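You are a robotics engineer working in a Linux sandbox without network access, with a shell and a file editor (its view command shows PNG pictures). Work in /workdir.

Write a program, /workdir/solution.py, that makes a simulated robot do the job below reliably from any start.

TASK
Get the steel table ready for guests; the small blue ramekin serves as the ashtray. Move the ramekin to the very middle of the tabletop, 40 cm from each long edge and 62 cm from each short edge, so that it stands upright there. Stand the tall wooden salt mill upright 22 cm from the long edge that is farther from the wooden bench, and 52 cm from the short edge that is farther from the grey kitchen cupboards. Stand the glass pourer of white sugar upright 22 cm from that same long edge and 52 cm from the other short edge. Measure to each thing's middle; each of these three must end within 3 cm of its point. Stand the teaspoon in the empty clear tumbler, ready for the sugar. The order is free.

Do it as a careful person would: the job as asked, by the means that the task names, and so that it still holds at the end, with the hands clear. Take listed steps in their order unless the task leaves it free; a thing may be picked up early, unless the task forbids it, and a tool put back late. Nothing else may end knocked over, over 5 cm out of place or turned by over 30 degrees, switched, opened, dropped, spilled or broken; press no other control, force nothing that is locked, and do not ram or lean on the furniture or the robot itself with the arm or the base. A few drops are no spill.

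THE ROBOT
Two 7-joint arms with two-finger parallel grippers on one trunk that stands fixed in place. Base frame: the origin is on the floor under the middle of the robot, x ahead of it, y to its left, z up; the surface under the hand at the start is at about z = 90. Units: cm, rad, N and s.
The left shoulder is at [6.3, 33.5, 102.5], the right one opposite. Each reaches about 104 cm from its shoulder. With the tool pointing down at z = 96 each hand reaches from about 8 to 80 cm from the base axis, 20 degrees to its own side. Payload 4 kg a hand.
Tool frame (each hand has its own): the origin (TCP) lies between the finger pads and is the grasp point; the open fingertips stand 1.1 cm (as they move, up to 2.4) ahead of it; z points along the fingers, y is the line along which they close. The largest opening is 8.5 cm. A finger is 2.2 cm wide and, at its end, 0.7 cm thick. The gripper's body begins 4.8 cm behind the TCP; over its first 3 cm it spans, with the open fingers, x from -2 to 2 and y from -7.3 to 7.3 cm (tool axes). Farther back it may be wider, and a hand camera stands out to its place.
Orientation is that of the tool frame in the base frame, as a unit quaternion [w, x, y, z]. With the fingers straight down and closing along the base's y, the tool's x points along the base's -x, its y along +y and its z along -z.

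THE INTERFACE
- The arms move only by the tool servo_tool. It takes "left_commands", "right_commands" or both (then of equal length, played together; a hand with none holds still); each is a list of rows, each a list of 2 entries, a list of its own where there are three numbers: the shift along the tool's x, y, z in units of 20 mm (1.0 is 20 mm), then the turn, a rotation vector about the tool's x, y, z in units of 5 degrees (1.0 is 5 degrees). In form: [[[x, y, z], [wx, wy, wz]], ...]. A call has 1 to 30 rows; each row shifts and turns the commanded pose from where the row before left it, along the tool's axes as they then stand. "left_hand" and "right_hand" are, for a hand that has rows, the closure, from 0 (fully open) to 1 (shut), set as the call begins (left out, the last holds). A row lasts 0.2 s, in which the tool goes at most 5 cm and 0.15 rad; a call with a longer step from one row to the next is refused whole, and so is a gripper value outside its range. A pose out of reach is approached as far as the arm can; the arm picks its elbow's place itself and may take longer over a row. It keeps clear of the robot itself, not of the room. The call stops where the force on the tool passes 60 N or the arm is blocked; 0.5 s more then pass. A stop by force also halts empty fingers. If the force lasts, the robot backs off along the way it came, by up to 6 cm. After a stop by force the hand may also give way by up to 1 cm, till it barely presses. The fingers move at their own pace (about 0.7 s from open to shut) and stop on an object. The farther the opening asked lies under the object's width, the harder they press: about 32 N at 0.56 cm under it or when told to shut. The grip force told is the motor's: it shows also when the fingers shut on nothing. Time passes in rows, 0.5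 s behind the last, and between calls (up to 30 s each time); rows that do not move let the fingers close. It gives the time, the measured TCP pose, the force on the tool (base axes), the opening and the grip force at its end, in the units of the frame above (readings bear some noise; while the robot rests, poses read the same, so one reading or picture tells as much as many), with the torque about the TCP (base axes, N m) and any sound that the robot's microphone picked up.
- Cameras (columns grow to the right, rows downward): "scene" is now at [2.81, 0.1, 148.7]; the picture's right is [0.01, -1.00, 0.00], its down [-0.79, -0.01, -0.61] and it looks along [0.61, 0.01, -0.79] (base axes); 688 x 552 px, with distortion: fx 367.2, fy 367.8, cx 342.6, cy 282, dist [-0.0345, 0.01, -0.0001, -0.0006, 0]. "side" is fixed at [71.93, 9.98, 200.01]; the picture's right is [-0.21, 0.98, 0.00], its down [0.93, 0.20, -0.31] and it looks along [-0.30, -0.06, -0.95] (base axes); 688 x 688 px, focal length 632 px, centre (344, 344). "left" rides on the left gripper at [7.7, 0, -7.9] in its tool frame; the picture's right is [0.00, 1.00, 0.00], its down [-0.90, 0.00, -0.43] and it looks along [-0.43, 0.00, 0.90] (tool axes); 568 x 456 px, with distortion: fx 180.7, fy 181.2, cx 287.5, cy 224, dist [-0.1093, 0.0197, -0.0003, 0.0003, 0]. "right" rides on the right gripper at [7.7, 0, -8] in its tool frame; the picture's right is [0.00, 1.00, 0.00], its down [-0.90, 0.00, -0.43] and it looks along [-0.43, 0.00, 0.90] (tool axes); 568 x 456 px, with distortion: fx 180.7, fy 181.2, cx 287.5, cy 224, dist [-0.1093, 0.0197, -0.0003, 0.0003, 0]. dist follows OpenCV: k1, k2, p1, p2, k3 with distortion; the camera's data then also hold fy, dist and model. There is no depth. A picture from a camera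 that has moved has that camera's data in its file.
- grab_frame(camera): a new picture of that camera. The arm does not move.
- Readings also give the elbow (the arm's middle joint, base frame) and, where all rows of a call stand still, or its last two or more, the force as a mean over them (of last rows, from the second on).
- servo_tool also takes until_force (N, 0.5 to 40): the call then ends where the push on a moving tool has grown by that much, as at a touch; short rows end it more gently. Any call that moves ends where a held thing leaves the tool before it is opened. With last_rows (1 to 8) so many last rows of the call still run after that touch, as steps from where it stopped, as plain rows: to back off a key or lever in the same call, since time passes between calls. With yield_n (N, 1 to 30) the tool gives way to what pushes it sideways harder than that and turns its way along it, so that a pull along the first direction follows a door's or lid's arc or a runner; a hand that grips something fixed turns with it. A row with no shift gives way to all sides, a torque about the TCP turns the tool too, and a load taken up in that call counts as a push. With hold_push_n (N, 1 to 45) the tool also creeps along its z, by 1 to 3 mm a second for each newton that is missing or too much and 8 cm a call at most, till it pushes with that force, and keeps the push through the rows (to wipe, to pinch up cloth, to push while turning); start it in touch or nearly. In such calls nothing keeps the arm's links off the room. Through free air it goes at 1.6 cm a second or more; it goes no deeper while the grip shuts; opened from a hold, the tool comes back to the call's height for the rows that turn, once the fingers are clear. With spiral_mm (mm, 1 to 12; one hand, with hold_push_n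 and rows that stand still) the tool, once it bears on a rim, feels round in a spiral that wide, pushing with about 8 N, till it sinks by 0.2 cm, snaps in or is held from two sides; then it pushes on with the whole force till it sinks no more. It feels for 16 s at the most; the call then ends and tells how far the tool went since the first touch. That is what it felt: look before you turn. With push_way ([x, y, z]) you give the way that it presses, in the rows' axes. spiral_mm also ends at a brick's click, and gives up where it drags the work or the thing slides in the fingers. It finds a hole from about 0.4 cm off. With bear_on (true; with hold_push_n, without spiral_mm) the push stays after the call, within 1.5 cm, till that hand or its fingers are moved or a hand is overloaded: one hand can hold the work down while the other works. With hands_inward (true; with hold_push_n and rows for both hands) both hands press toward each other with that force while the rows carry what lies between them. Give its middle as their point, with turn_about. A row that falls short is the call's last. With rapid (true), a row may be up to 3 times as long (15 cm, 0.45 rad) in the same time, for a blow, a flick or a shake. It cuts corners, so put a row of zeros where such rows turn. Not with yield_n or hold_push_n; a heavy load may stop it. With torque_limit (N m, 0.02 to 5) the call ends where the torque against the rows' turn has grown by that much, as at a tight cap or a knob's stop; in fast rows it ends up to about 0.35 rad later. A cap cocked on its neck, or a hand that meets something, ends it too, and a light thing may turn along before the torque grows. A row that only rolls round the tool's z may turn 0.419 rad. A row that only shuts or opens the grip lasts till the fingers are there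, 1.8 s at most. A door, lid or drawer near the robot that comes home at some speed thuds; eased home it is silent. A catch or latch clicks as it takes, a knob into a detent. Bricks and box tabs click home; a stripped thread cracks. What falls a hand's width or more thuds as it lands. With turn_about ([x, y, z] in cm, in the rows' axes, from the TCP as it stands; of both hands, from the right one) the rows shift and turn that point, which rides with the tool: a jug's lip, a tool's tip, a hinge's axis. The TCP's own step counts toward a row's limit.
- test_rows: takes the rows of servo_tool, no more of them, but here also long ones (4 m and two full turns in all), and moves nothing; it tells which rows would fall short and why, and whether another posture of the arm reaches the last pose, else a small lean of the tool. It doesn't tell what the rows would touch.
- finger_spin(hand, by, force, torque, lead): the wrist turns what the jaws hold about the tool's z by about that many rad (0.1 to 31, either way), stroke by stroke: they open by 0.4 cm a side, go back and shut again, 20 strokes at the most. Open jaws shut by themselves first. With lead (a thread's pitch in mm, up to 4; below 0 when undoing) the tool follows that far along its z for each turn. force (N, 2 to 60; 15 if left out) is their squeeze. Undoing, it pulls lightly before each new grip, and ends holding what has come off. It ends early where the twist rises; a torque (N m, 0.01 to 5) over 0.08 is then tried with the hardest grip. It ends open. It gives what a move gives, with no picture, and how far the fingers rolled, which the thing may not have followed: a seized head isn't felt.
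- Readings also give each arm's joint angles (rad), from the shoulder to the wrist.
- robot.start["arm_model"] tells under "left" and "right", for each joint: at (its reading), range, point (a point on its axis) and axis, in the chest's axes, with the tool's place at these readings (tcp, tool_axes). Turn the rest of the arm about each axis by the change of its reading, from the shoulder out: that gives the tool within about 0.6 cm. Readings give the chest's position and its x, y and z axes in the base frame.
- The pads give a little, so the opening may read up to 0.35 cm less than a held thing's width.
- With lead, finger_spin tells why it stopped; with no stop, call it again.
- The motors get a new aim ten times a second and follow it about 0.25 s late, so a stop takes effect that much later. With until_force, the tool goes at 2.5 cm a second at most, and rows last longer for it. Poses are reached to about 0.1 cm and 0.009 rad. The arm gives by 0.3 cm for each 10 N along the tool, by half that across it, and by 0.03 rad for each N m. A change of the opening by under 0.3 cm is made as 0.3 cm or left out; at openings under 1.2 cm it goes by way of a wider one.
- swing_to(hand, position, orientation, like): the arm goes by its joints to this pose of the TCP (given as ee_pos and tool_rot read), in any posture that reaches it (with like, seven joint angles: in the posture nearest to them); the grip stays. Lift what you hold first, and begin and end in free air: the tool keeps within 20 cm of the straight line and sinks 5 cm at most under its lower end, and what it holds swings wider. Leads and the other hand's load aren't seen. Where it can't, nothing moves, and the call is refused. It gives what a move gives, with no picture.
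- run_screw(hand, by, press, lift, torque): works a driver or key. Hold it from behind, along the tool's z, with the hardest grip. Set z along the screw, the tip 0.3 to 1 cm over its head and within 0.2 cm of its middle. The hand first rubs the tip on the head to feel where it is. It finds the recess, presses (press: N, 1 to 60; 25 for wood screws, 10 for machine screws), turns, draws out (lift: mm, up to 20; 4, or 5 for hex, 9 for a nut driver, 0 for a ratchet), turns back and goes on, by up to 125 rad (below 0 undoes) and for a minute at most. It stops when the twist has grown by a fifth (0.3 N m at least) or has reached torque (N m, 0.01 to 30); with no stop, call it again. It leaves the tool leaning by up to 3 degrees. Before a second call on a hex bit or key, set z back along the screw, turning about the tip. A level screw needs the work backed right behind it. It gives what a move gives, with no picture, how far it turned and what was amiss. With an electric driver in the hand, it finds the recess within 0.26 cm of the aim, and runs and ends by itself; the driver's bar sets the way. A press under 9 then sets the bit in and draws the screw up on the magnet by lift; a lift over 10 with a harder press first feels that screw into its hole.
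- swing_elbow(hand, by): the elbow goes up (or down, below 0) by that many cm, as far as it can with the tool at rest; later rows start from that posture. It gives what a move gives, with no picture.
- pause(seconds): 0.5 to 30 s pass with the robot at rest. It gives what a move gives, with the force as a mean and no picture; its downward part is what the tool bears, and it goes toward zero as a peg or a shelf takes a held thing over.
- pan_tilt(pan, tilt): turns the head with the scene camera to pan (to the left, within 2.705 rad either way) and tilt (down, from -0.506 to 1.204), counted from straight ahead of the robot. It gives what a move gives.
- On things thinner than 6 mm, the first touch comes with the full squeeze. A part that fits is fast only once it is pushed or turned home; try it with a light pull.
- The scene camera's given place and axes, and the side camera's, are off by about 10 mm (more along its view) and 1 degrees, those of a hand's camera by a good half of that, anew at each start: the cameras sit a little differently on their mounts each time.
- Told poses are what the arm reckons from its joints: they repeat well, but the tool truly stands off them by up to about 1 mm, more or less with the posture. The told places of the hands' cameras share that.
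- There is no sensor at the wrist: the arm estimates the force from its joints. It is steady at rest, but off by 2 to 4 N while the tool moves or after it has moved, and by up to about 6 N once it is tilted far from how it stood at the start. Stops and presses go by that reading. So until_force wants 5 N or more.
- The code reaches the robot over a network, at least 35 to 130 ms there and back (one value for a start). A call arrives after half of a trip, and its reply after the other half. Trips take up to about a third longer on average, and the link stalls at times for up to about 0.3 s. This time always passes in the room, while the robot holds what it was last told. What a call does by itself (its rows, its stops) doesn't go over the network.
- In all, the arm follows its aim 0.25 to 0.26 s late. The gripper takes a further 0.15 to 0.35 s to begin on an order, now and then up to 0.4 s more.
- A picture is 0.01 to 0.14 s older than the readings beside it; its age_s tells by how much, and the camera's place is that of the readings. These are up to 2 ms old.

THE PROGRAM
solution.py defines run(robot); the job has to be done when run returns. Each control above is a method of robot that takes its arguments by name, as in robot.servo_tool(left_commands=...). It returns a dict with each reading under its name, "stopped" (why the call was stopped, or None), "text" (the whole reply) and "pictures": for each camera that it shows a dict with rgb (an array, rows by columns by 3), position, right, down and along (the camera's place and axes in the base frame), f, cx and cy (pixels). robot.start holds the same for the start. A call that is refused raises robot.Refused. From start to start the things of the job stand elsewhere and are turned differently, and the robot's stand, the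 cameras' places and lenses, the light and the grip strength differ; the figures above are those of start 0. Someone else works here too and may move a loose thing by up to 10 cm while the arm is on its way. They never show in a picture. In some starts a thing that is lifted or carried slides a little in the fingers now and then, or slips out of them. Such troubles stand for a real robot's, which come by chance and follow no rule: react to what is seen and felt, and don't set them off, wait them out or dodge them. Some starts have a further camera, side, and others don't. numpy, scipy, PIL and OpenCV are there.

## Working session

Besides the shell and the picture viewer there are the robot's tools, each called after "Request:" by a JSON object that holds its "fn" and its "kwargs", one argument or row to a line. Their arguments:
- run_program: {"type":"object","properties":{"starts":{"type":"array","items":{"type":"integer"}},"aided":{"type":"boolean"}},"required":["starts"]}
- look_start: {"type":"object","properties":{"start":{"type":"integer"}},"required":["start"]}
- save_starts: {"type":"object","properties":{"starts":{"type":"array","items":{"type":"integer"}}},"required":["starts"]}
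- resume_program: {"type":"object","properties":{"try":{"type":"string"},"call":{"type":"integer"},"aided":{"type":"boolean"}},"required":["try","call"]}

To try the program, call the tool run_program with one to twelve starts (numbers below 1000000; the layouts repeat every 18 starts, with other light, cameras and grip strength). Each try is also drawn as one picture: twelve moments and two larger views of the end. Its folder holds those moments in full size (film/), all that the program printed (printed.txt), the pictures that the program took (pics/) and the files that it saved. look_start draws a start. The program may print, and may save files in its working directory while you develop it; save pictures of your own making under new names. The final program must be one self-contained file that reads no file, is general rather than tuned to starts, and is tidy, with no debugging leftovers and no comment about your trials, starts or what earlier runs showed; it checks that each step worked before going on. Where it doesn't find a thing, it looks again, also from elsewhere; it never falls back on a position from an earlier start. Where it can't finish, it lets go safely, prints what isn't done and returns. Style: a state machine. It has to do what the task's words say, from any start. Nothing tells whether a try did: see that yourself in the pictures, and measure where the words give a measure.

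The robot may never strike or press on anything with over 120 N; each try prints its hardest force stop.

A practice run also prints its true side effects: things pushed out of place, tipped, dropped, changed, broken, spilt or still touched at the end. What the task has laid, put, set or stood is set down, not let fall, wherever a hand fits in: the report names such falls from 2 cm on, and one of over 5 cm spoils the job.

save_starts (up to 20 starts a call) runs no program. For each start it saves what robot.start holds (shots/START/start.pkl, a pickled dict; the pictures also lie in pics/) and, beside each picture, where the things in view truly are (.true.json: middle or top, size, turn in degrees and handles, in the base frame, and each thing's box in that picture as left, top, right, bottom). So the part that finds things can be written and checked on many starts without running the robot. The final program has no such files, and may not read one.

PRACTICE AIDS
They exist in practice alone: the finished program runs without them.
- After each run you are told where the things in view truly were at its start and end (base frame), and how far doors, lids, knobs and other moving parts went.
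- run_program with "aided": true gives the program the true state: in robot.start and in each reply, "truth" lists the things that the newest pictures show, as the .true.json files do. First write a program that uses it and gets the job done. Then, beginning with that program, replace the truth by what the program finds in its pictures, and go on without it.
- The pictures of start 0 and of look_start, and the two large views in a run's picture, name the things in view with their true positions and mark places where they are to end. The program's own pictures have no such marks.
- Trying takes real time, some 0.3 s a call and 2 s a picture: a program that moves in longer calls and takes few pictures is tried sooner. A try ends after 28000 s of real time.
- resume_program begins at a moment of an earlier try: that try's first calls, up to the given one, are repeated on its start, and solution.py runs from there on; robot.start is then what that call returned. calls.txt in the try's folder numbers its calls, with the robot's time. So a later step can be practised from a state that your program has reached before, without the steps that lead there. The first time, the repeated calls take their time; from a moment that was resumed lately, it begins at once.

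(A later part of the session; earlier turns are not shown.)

View /tmp/m0.png

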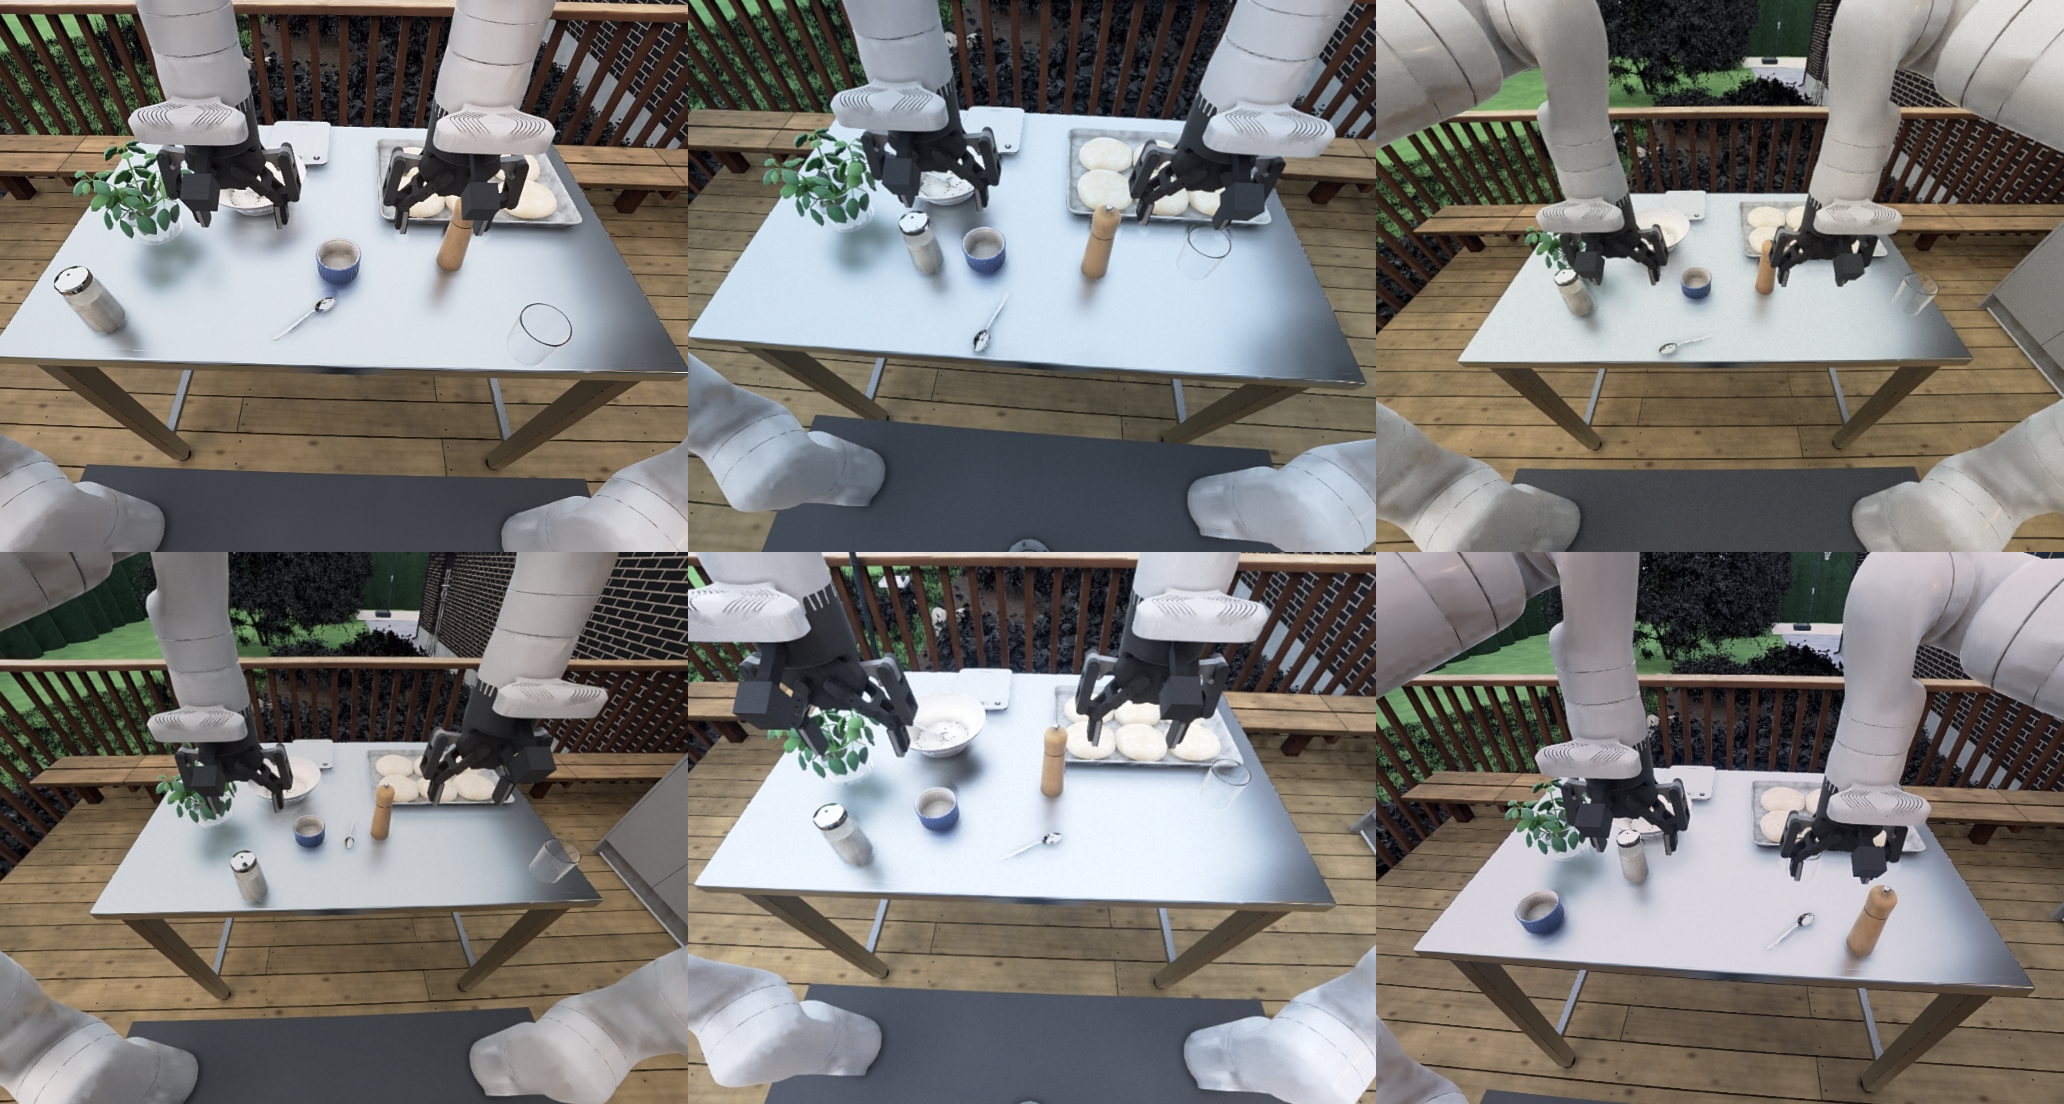

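View /tmp/m1.png

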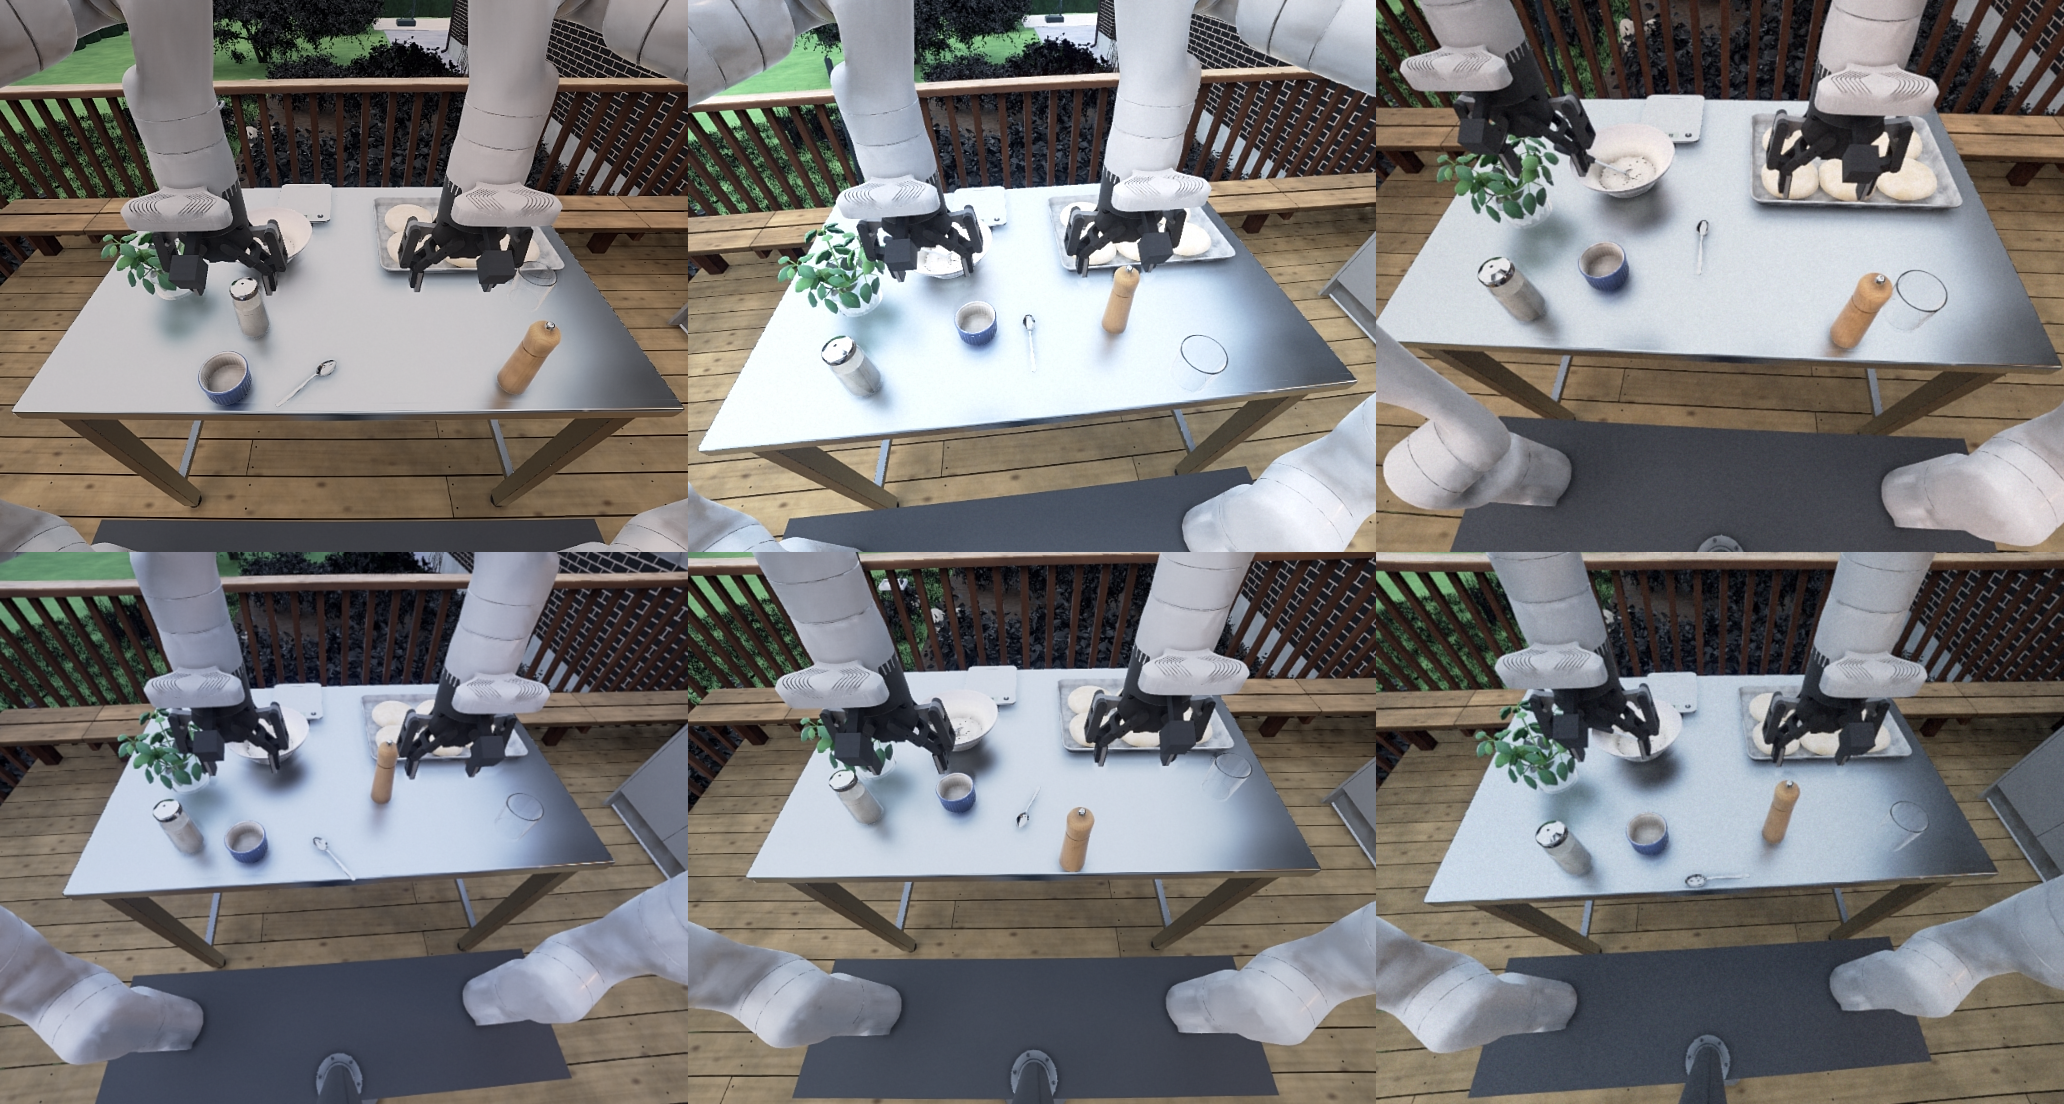

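View /tmp/m2.png

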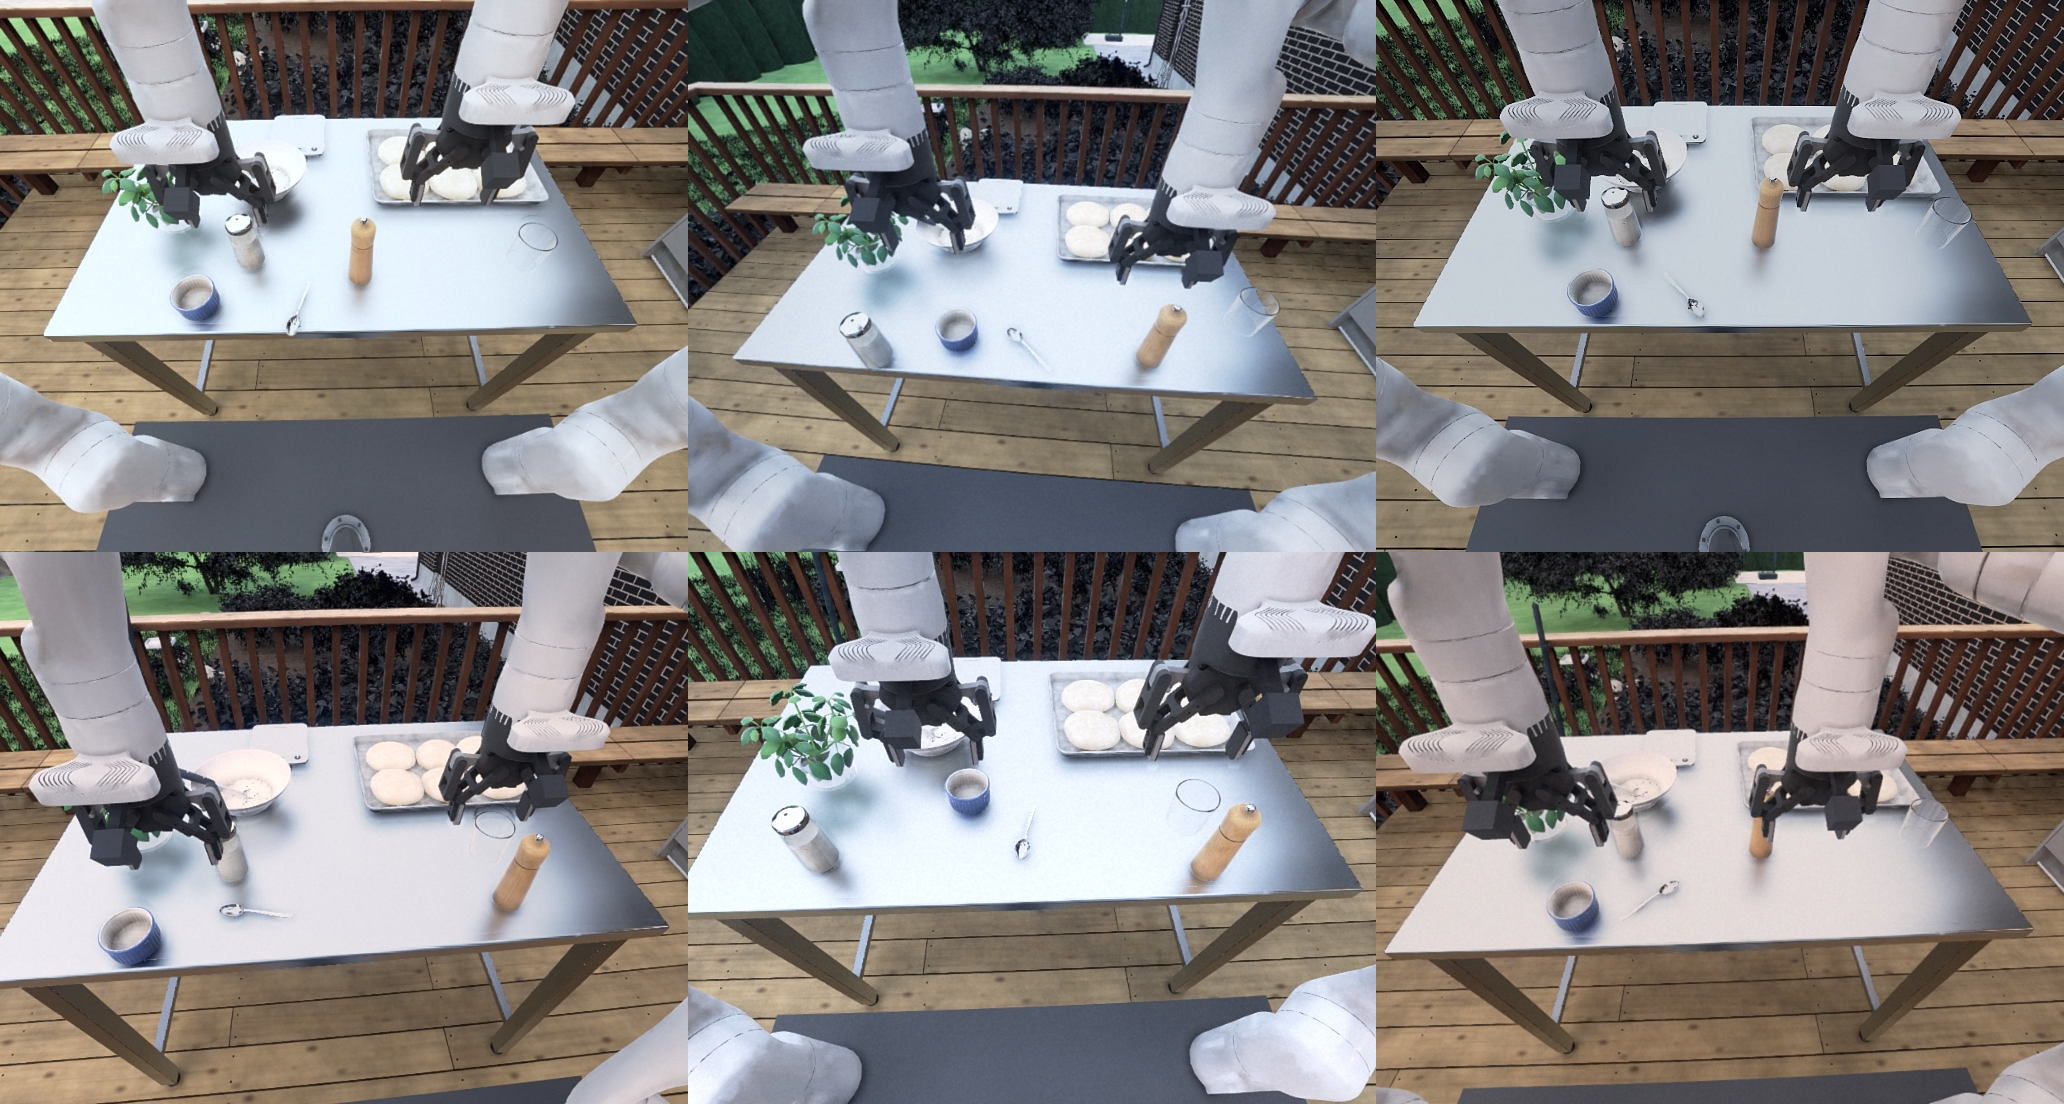

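```bash
mkdir -p /workdir/dev && cd /workdir
cat > dev/base.py <<'EOF'
import math, pickle, time
import numpy as np
from scipy.spatial.transform import Rotation as Rot

def qmat(q):
    return Rot.from_quat([q[1], q[2], q[3], q[0]]).as_matrix()

def down(yaw, lean=0.0):
    c, s = math.cos(yaw), math.sin(yaw)
    R = np.array([[c, s, 0], [s, -c, 0], [0, 0, -1.0]])
    return R @ Rot.from_rotvec([0, lean, 0]).as_matrix()

class X:
    def __init__(s, robot):
        s.r = robot; s.last = robot.start; s.log = []
        s.yaw = {'left': -math.pi, 'right': math.pi}; s.lean = {'left': 0., 'right': 0.}
    def pose(s, h):
        return np.array(s.last[h + '_ee_pos'], float), qmat(s.last[h + '_tool_rot'])
    def rows(s, h, p, yaw, lean, n):
        p0, R0 = s.pose(h); y0, l0 = s.yaw[h], s.lean[h]
        out = []; pa, Ra = p0, R0
        for i in range(1, n + 1):
            t = i / n; t = t*t*(3-2*t) if n > 3 else t
            pb = p0 + (np.array(p) - p0) * t; Rb = down(y0 + (yaw - y0) * t, l0 + (lean - l0) * t)
            out.append([(Ra.T @ (pb - pa) / 2).tolist(), (Rot.from_matrix(Ra.T @ Rb).as_rotvec() / math.radians(5)).tolist()])
            pa, Ra = pb, Rb
        s.yaw[h], s.lean[h] = yaw, lean
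        return out
    def go(s, step=3.0, **kw):
        t = {h: kw.pop(h) for h in ('left', 'right') if h in kw}
        n = 1
        for h, (p, yaw, lean) in t.items():
            n = max(n, math.ceil(np.linalg.norm(np.array(p) - s.pose(h)[0]) / step), math.ceil(math.hypot(yaw - s.yaw[h], lean - s.lean[h]) / 0.09))
        rows = {h: s.rows(h, *v, n) for h, v in t.items()}
        for i in range(0, n, 30):
            t0 = time.time()
            s.last = s.r.servo_tool(**{h + '_commands': r[i:i + 30] for h, r in rows.items()}, **kw)
            if s.last['stopped']: break
        for h, v in t.items():
            print('go', h, np.round(v[0], 2), round(math.degrees(v[1])), round(math.degrees(v[2])), '->', s.last[h + '_ee_pos'], 'rot err %.3f' % np.linalg.norm(Rot.from_matrix(s.pose(h)[1].T @ down(v[1], v[2])).as_rotvec()), 'q', s.last[h + '_joint angles'], 'F', s.last[h + '_wrist_force'], 'w', s.last[h + '_width'], s.last['stopped'], 't', s.last['time'])
    def grip(s, h, c):
        s.last = s.r.servo_tool(**{h + '_commands': [[[0, 0, 0], [0, 0, 0]]], h + '_hand': c})
        print('grip', h, c, s.last[h + '_width'], s.last[h + '_gripper_force'], s.last[h + '_wrist_force'], s.last['stopped'], s.last['time'])
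    def shot(s, cam, tag):
        r = s.r.grab_frame(camera=cam)
        d = {k: v for k, v in r.items() if k != 'pictures'}
        d['pic'] = dict(r['pictures'][cam]); d['cam'] = cam; d['tag'] = tag
        s.log.append(d)
        return r
    def save(s):
        pickle.dump(s.log, open('log.pkl', 'wb'))
EOF
cat dev/base.py > solution.py; cat >> solution.py <<'EOF'

def run(robot):
    x = X(robot); D = math.radians
    T = {t['name']: t for t in robot.start['truth']} if isinstance(robot.start['truth'], list) else {t['name']: t for t in robot.start['truth']['things']}
    x.go(left=([30, 25, 130], D(-150), 0), right=([30, -25, 130], D(150), 0))
    print(x.last['text']); print(list(x.last), list(x.last.get('pictures', {})))
    x.shot('left', 'a'); x.shot('right', 'a')
    x.go(left=([35, 45, 132], D(-90), 0), right=([35, -45, 132], D(90), 0))
    x.shot('left', 'b'); x.shot('right', 'b')
    x.go(left=([25, 52, 128], D(0), 0), right=([25, -52, 128], D(0), 0))
    x.shot('left', 'c'); x.shot('right', 'c')
    for pan, tilt in ((0.9, 0.7), (-0.9, 0.7), (0, 0.9)):
        r = robot.pan_tilt(pan=pan, tilt=tilt); print(list(r.get('pictures', {})))
        x.shot('scene', 'park')
    for h, name, top in (('left', 'sugar pourer', 103.5), ('left', 'ramekin', 94.6), ('right', 'salt mill', 108), ('right', 'tumbler', 99.2), ('right', 'teaspoon', 94)):
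        c = T[name]['centre']; yaw = D(-90) if h == 'left' else D(90)
        if name == 'teaspoon': yaw = D(-51)
        x.go(**{h: ([c[0], c[1], 120], yaw, 0)})
        x.go(**{h: ([c[0], c[1], top + 6], yaw, 0)})
        x.shot(h, name)
        x.go(**{h: ([c[0], c[1], 120], yaw, 0)})
        if name == 'ramekin': x.go(left=([25, 52, 128], D(0), 0))
    x.save()
EOF
```

```text
(no output)
```

Request:
{"fn": "run_program", "kwargs": {
  "starts": [0],
  "aided": true
}}

```text
start 0: the program crashed; ended at 3 s after 7 calls; force stops 0; side effects: none; picture: runs/002_start0/film.png
truly, at the start (base frame, cm): ramekin middle [52.1, 0.4, 92.3], turned -163.0 degrees; steel table top [70.0, 0.0, 90.0], turned -90.0 degrees; salt mill middle [54.5, -23.0, 99.0], turned -91.0 degrees; sugar pourer middle [38.0, 43.1, 96.7], turned -113.0 degrees; teaspoon middle [39.3, 6.2, 90.7], turned -51.0 degrees; tumbler middle [33.9, -33.3, 94.6], turned 171.0 degrees; basil sprig middle [61.2, 36.3, 99.7], turned -111.0 degrees; basil sprig middle [57.0, 42.6, 98.9], turned -85.0 degrees
truly, at the end (base frame, cm): ramekin middle [52.1, 0.4, 92.3], turned -163.0 degrees; steel table top [70.0, 0.0, 90.0], turned -90.0 degrees; salt mill middle [54.5, -23.0, 99.0], turned -91.0 degrees; sugar pourer middle [38.0, 43.1, 96.7], turned -113.0 degrees; teaspoon middle [39.3, 6.2, 90.7], turned -51.0 degrees; tumbler middle [33.9, -33.3, 94.6], turned 171.0 degrees; basil sprig middle [57.0, 42.6, 98.9], turned -85.0 degrees; basil sprig middle [61.2, 36.3, 99.7], turned -111.0 degrees
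ol_rot: [0.002, 0.225, 0.974, 0.003]
right_wrist_force: [-1.9, 0.3, -0.5]
right_moment: [-0.05, -0.32, -0.15]
right_width: 8.53
right_gripper_force: 0.0
right_joint angles: [0.487, -0.038, 0.113, 1.124, 0.002, 2.047, 2.314]
right_elbow: [4.93, -34.2, 144.5]
right hand out of reach, approached as far as the arm can: row 6 (row 6: joint 6 at its end (1 is at the shoulder); short by 1.6 cm and 0.052 rad)
left joints allow a turn about the tool's z of: [0.698, -5.236]
right joints allow a turn about the tool's z of: [5.236, -0.698]
chest position: [-0.0, -0.0, 102.49]
chest axes: [[1.0, 0.0, 0.0], [0.0, 1.0, 0.0], [0.0, 0.0, 1.0]]
head pan, tilt: [0.012, 0.911]
['stopped', 'text', 'time', 'left_ee_pos', 'left_tool_rot', 'left_wrist_force', 'left_moment', 'left_width', 'left_gripper_force', 'left_joint angles', 'left_elbow', 'left hand out of reach, approached as far as the arm can', 'right_ee_pos', 'right_tool_rot', 'right_wrist_force', 'right_moment', 'right_width', 'right_gripper_force', 'right_joint angles', 'right_elbow', 'right hand out of reach, approached as far as the arm can', "left joints allow a turn about the tool's z of", "right joints allow a turn about the tool's z of", 'chest position', 'chest axes', 'head pan, tilt', 'truth', 'pictures'] []
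go left [ 35  45 132] -90 0 -> [30.92, 23.57, 128.19] rot err 1.022 q [0.414, -0.033, 0.052, 1.121, 0.005, 2.049, 2.232] F [1.3, 0.6, 1.8] w 8.53 None t 3.0
go right [ 35 -45 132] 90 0 -> [30.78, -23.68, 128.13] rot err 1.032 q [0.483, -0.038, 0.11, 1.129, 0.012, 2.049, 2.238] F [-0.3, 1.1, 0.4] w 8.53 None t 3.0
Traceback (most recent call last):
  File "solution.py", line 61, in run
    x.go(left=([25, 52, 128], D(0), 0), right=([25, -52, 128], D(0), 0))
    ~~~~^^^^^^^^^^^^^^^^^^^^^^^^^^^^^^^^^^^^^^^^^^^^^^^^^^^^^^^^^^^^^^^^
  File "solution.py", line 37, in go
    s.last = s.r.servo_tool(**{h + '_commands': r[i:i + 30] for h, r in rows.items()}, **kw)
             ~~~~~~~~~~~~~~^^^^^^^^^^^^^^^^^^^^^^^^^^^^^^^^^^^^^^^^^^^^^^^^^^^^^^^^^^^^^^^^^
Refused: row 1 steps farther than a row can; nothing moved
```

Request:
{"fn": "run_program", "kwargs": {
  "starts": [0],
  "aided": true
}}

```text
start 0: the program ran to its end; ended at 57 s after 37 calls; force stops 0; side effects: none; picture: runs/003_start0/film.png
truly, at the start (base frame, cm): ramekin middle [52.1, 0.4, 92.3], turned -163.0 degrees; steel table top [70.0, 0.0, 90.0], turned -90.0 degrees; salt mill middle [54.5, -23.0, 99.0], turned -91.0 degrees; sugar pourer middle [38.0, 43.1, 96.7], turned -113.0 degrees; teaspoon middle [39.3, 6.2, 90.7], turned -51.0 degrees; tumbler middle [33.9, -33.3, 94.6], turned 171.0 degrees; basil sprig middle [61.2, 36.3, 99.7], turned -111.0 degrees; basil sprig middle [57.0, 42.6, 98.9], turned -85.0 degrees
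truly, at the end (base frame, cm): ramekin middle [52.1, 0.4, 92.3], turned -163.0 degrees; steel table top [70.0, 0.0, 90.0], turned -90.0 degrees; salt mill middle [54.5, -23.0, 99.0], turned -91.0 degrees; sugar pourer middle [38.0, 43.1, 96.7], turned -113.0 degrees; teaspoon middle [39.3, 6.2, 90.7], turned -51.0 degrees; tumbler middle [33.9, -33.3, 94.6], turned 171.0 degrees; basil sprig middle [61.2, 36.3, 99.7], turned -111.0 degrees; basil sprig middle [60.3, 45.4, 99.9], turned -103.0 degrees; basil sprig middle [57.0, 42.6, 98.9], turned -85.0 degrees; flour bowl middle [73.5, 20.4, 94.0], turned -90.0 degrees
truly, parts that move: kitchen scale tare button slides from 0 (shut) to 2 (open) mm: -0 at the start, -0 to -0 on the way, -0 at the end
9, -33.27, 104.16] rot err 0.004 q [0.342, -0.262, 0.264, 2.121, 0.105, 1.016, -0.112] F [-1.6, 1.4, 0.4] w 8.53 None t 47.4
go right [ 33.9 -33.3 118. ] 0 15 -> [33.96, -33.34, 117.98] rot err 0.004 q [0.375, -0.29, 0.25, 1.693, 0.105, 1.468, -0.112] F [-1.5, 0.4, -1.0] w 8.53 None t 49.1
go right [ 39.3   6.2 118. ] -51 30 -> [39.34, 6.23, 118.24] rot err 0.010 q [1.194, 0.682, 0.202, 0.565, 0.405, 2.054, -1.756] F [-1.1, 1.5, 1.7] w 8.53 None t 53.1
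go right [39.3  6.2 99. ] -51 30 -> [39.33, 6.13, 98.94] rot err 0.008 q [1.236, 0.679, 0.183, 1.206, 0.374, 1.487, -2.04] F [-1.1, 1.8, 1.9] w 8.53 None t 55.2
go right [ 39.3   6.2 118. ] -51 30 -> [39.33, 6.1, 118.09] rot err 0.009 q [1.201, 0.67, 0.215, 0.593, 0.396, 2.035, -1.754] F [-1.1, 0.6, 0.7] w 8.53 None t 57.3
{'stopped': None, 'text': 'right hand would fall short: row 2 (row 2: joint 6 at its end (1 is at the shoulder); short by 23.1 cm and 0.0 rad; no clear posture reaches the last pose from here)', 'right hand would fall short': 'row 2 (row 2: joint 6 at its end (1 is at the shoulder); short by 23.1 cm and 0.0 rad; no clear posture reaches the last pose from here)', 'truth': [{'name': 'ramekin', 'centre': [52.1, 0.4, 92.3], 'size': [9.0, 8.8, 4.6], 'yaw': -163.0, 'tilt': 0, 'foot_top_z': [90.0, 94.6]}, {'name': 'steel table', 'top': [70.0, 0.0, 90.0], 'size': [120.0, 76.0], 'yaw': -90.0}, {'name': 'salt mill', 'centre': [54.5, -23.0, 99.0], 'size': [5.6, 5.6, 18.0], 'yaw': -91.0, 'tilt': 0, 'foot_top_z': [90.0, 108.0]}, {'name': 'sugar pourer', 'centre': [38.0, 43.1, 96.7], 'size': [6.8, 6.8, 13.5], 'yaw': -113.0, 'tilt': 0, 'foot_top_z': [90.0, 103.5]}, {'name': 'teaspoon', 'centre': [39.3, 6.2, 90.7], 'size': [14.0, 2.9, 1.4], 'yaw': -51.0, 'tilt': 0, 'foot_top_z': [90.0, 91.4], 'handles': [[38.1, 7.7, 90.7]]}, {'name': 'tumbler', 'centre': [33.9, -33.3, 94.6], 'size': [8.0, 7.8, 9.2], 'yaw': 171.0, 'tilt': 0, 'foot_top_z': [90.0, 99.2]}, {'name': 'basil sprig', 'centre': [61.2, 36.3, 99.7], 'size': [7.6, 9.5, 16.5], 'yaw': -111.0, 'tilt': 39, 'foot_top_z': [89.8, 109.5]}, {'name': 'basil sprig', 'centre': [60.3, 45.4, 99.9], 'size': [11.0, 9.6, 16.5], 'yaw': -103.0, 'tilt': 15, 'foot_top_z': [90.0, 109.7]}, {'name': 'basil sprig', 'centre': [57.0, 42.6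, 98.9], 'size': [9.5, 6.2, 15.2], 'yaw': -85.0, 'tilt': 11, 'foot_top_z': [90.4, 107.4]}, {'name': 'flour bowl', 'centre': [73.5, 20.4, 94.0], 'size': [23.7, 23.7, 7.9], 'yaw': -90.0, 'tilt': 0, 'foot_top_z': [90.0, 97.9]}], 'pictures': {}}
```

```bash
cd /workdir; ls runs/003_start0 runs/003_start0/pics | head -50 | tr '\n' ' '; head -14 runs/003_start0/printed.txt | cut -c1-200; python3 -c "
import pickle,numpy as np
from PIL import Image
L=pickle.load(open('runs/003_start0/log.pkl','rb'))
print([(d['cam'],d['tag']) for d in L])
W=Image.new('RGB',(568*3,456*2))
for i,j in enumerate([0,2,4,1,3,5]): W.paste(Image.fromarray(L[j]['pic']['rgb']),((i%3)*568,(i//3)*456))
W.resize((1278,684)).save('/tmp/a.png')
W=Image.new('RGB',(688*3,552))
for i,j in enumerate([6,8,7]): W.paste(Image.fromarray(L[j]['pic']['rgb']),((i%3)*688,0))
W.resize((1548,414)).save('/tmp/b.png')
W=Image.new('RGB',(400*3,330*2))
for i,j in enumerate(range(9,14)): W.paste(Image.fromarray(L[j]['pic']['rgb'][70:290,150:417]).resize((400,330),Image.BICUBIC),((i%3)*400,(i//3)*330))
W.save('/tmp/c.png')
"
```

```text
runs/003_start0: calls.txt film film.png log.pkl pics printed.txt solution.py  runs/003_start0/pics: 000_left.json 000_left.png 000_right.json 000_right.png 000_scene.json 000_scene.png 000_side.json 000_side.png 002_left.json 002_left.png 003_right.json 003_right.png 006_left.json 006_left.png 007_right.json 007_right.png 009_left.json 009_left.png 010_right.json 010_right.png 013_scene.json 013_scene.png 015_scene.json 015_scene.png 017_scene.json 017_scene.png 020_left.json 020_left.png 026_left.json 026_left.png 033_right.json 033_right.png 037_right.json 037_right.png 043_right.json 043_right.png go left [ 38  30 123] -90 0 -> [37.99, 30.06, 122.96] rot err 0.001 q [0.286, 0.045, 0.215, 1.223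, -0.01, 1.874, 1.497] F [0.7, -0.3, 0.5] w 8.53 None t 4.2
go right [ 38 -30 123] 90 0 -> [38.0, -30.0, 123.01] rot err 0.005 q [0.346, 0.044, 0.272, 1.223, -0.007, 1.873, 1.499] F [-1.3, 0.7, -1.5] w 8.53 None t 4.2
go left [ 55  30 127] 0 40 -> [55.01, 29.91, 127.06] rot err 0.003 q [0.281, -0.04, 0.169, 1.41, 0.087, 1.079, -0.126] F [-1.5, -2.0, -1.1] w 8.53 None t 9.1
go right [ 55 -30 127] 0 40 -> [54.99, -30.04, 126.92] rot err 0.007 q [0.335, -0.042, 0.223, 1.414, 0.091, 1.08, -0.124] F [-3.4, 2.1, -1.2] w 8.53 None t 9.1
go left [ 25  60 122] 55 10 -> [25.06, 60.09, 121.89] rot err 0.004 q [-0.07, -0.122, 0.759, 1.4, 0.103, 1.653, -0.106] F [-0.4, -0.4, -0.5] w 8.53 None t 12.9
go right [ 25 -60 122] -55 10 -> [24.96, -59.92, 121.73] rot err 0.010 q [-0.002, -0.141, 0.801, 1.414, 0.12, 1.649, -0.134] F [-2.5, 2.2, 0.8] w 8.53 None t 12.9
[]
[]
[]
go left [ 38.   43.1 118. ] 17 30 -> [38.08, 43.09, 118.09] rot err 0.003 q [0.182, -0.351, 0.288, 1.82, 0.208, 1.145, -0.216] F [0.0, -1.8, -0.6] w 8.53 None t 21.7
go left [ 38.   43.1 108.5] 17 30 -> [37.98, 43.12, 108.49] rot err 0.004 q [0.155, -0.333, 0.312, 2.119, 0.225, 0.829, -0.237] F [1.3, -0.7, -1.3] w 8.53 None t 23.1
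go left [ 38.   43.1 118. ] 17 30 -> [38.05, 43.11, 118.02] rot err 0.002 q [0.192, -0.354, 0.293, 1.824, 0.211, 1.143, -0.22] F [1.1, 0.2, -0.9] w 8.53 None t 24.6
go left [ 52.1   0.4 118. ] -36 30 -> [51.95, 0.3, 118.01] rot err 0.007 q [0.524, 0.236, -0.117, 1.29, 0.03, 1.098, -0.01] F [0.9, -0.9, -1.1] w 8.53 None t 28.2
go left [52.1  0.4 99.6] -36 30 -> [52.15, 0.36, 99.59] rot err 0.004 q [0.525, 0.339, -0.112, 1.763, 0.072, 0.517, -0.045] F [1.1, -1.7, 2.1] w 8.53 None t 30.2
[('left', 'a'), ('right', 'a'), ('left', 'b'), ('right', 'b'), ('left', 'c'), ('right', 'c'), ('scene', 'park'), ('scene', 'park'), ('scene', 'park'), ('left', 'sugar pourer'), ('left', 'ramekin'), ('right', 'salt mill'), ('right', 'tumbler'), ('right', 'teaspoon')]
```

View /tmp/a.png

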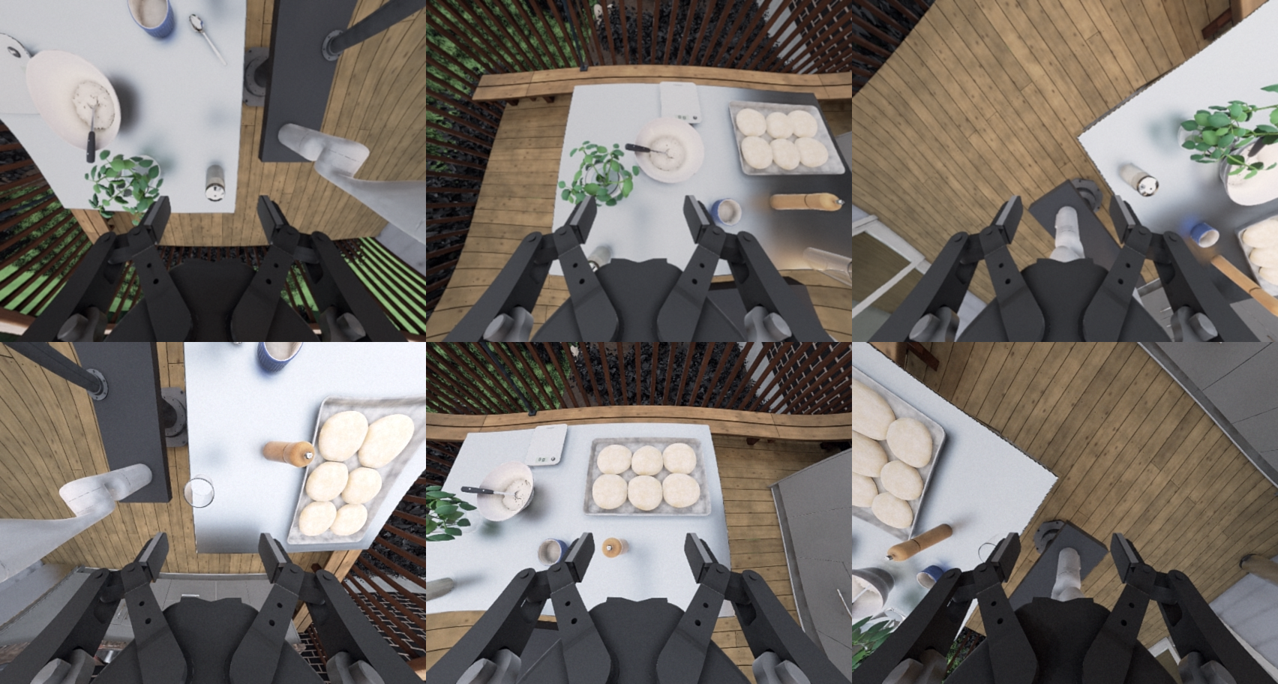

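View /tmp/b.png

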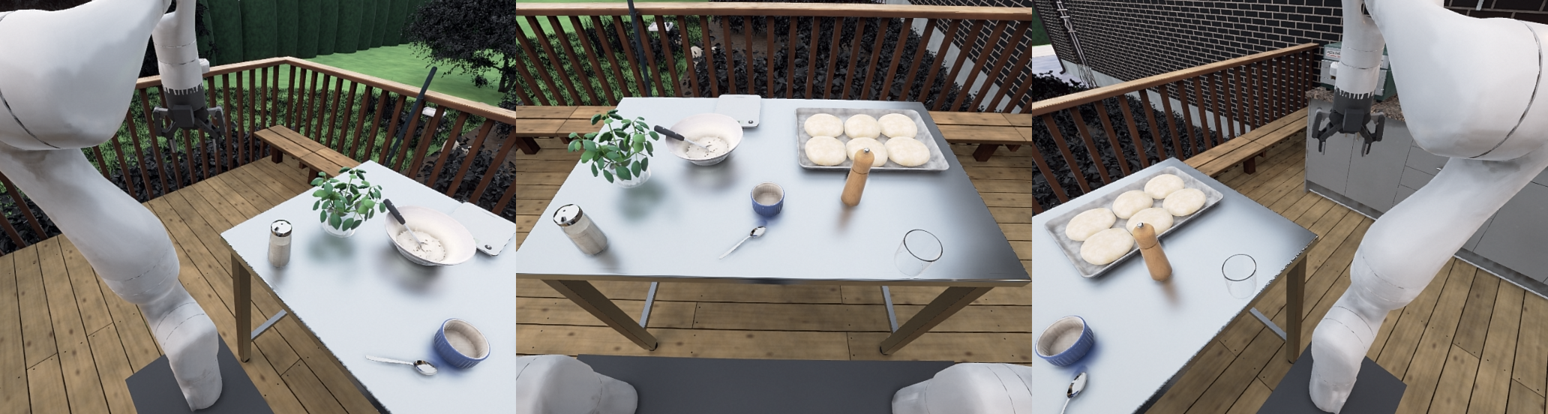

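View /tmp/c.png

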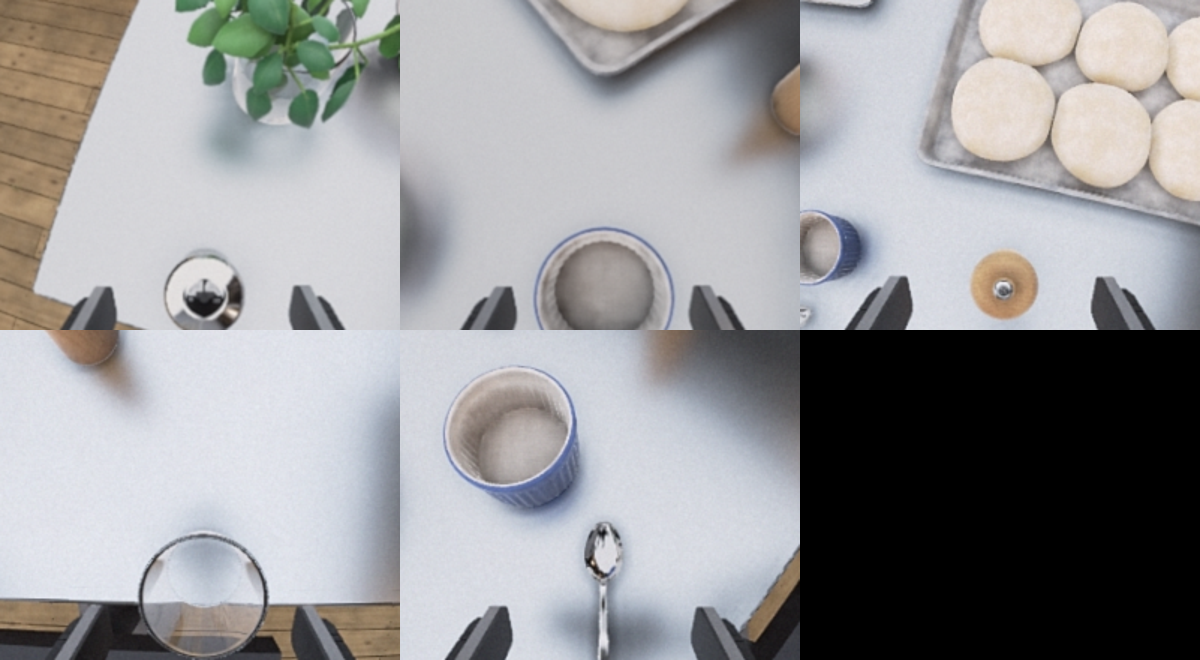

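```bash
cd /workdir; cat dev/base.py > solution.py; cat >> solution.py <<'EOF'

def run(robot):
    x = X(robot); D = math.radians
    T = {t['name']: t for t in robot.start['truth']}
    for c in ('left', 'right', 'scene'):
        d = {k: v for k, v in robot.start.items() if k != 'pictures'}
        d['pic'] = dict(robot.start['pictures'][c]); d['cam'] = c; d['tag'] = 'start'; x.log.append(d)
    x.go(left=([38, 30, 123], D(-90), 0), right=([38, -30, 123], D(90), 0))
    x.shot('left', 'a'); x.shot('right', 'a')
    x.go(left=([43, 22, 126], D(0), D(32)), right=([43, -22, 126], D(0), D(32)))
    x.shot('left', 'b'); x.shot('right', 'b')
    x.go(left=([25, 60, 122], D(55), D(10)), right=([25, -60, 122], D(-55), D(10)))
    robot.pan_tilt(pan=0, tilt=0.9)
    x.shot('scene', 'park')
    for h, name, top in (('left', 'sugar pourer', 103.5), ('left', 'ramekin', 94.6), ('right', 'salt mill', 108), ('right', 'tumbler', 99.2), ('right', 'teaspoon', 94)):
        c = T[name]['centre']; yaw = math.atan2(c[1] - (33.5 if h == 'left' else -33.5), c[0] - 6.3)
        lean = D(32)
        p = np.array([c[0] - 4 * math.cos(yaw), c[1] - 4 * math.sin(yaw), 114])
        x.go(**{h: ([p[0], p[1], 118], yaw, lean)})
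        x.go(**{h: (p, yaw, lean)})
        x.shot(h, name)
        x.go(**{h: ([p[0], p[1], 118], yaw, lean)})
        if name == 'ramekin': x.go(left=([25, 60, 122], D(55), D(10)))
    x.save()
EOF
sed -i "s/            print('go', h/            if 0: print('go', h/" solution.py
```

```text
(no output)
```

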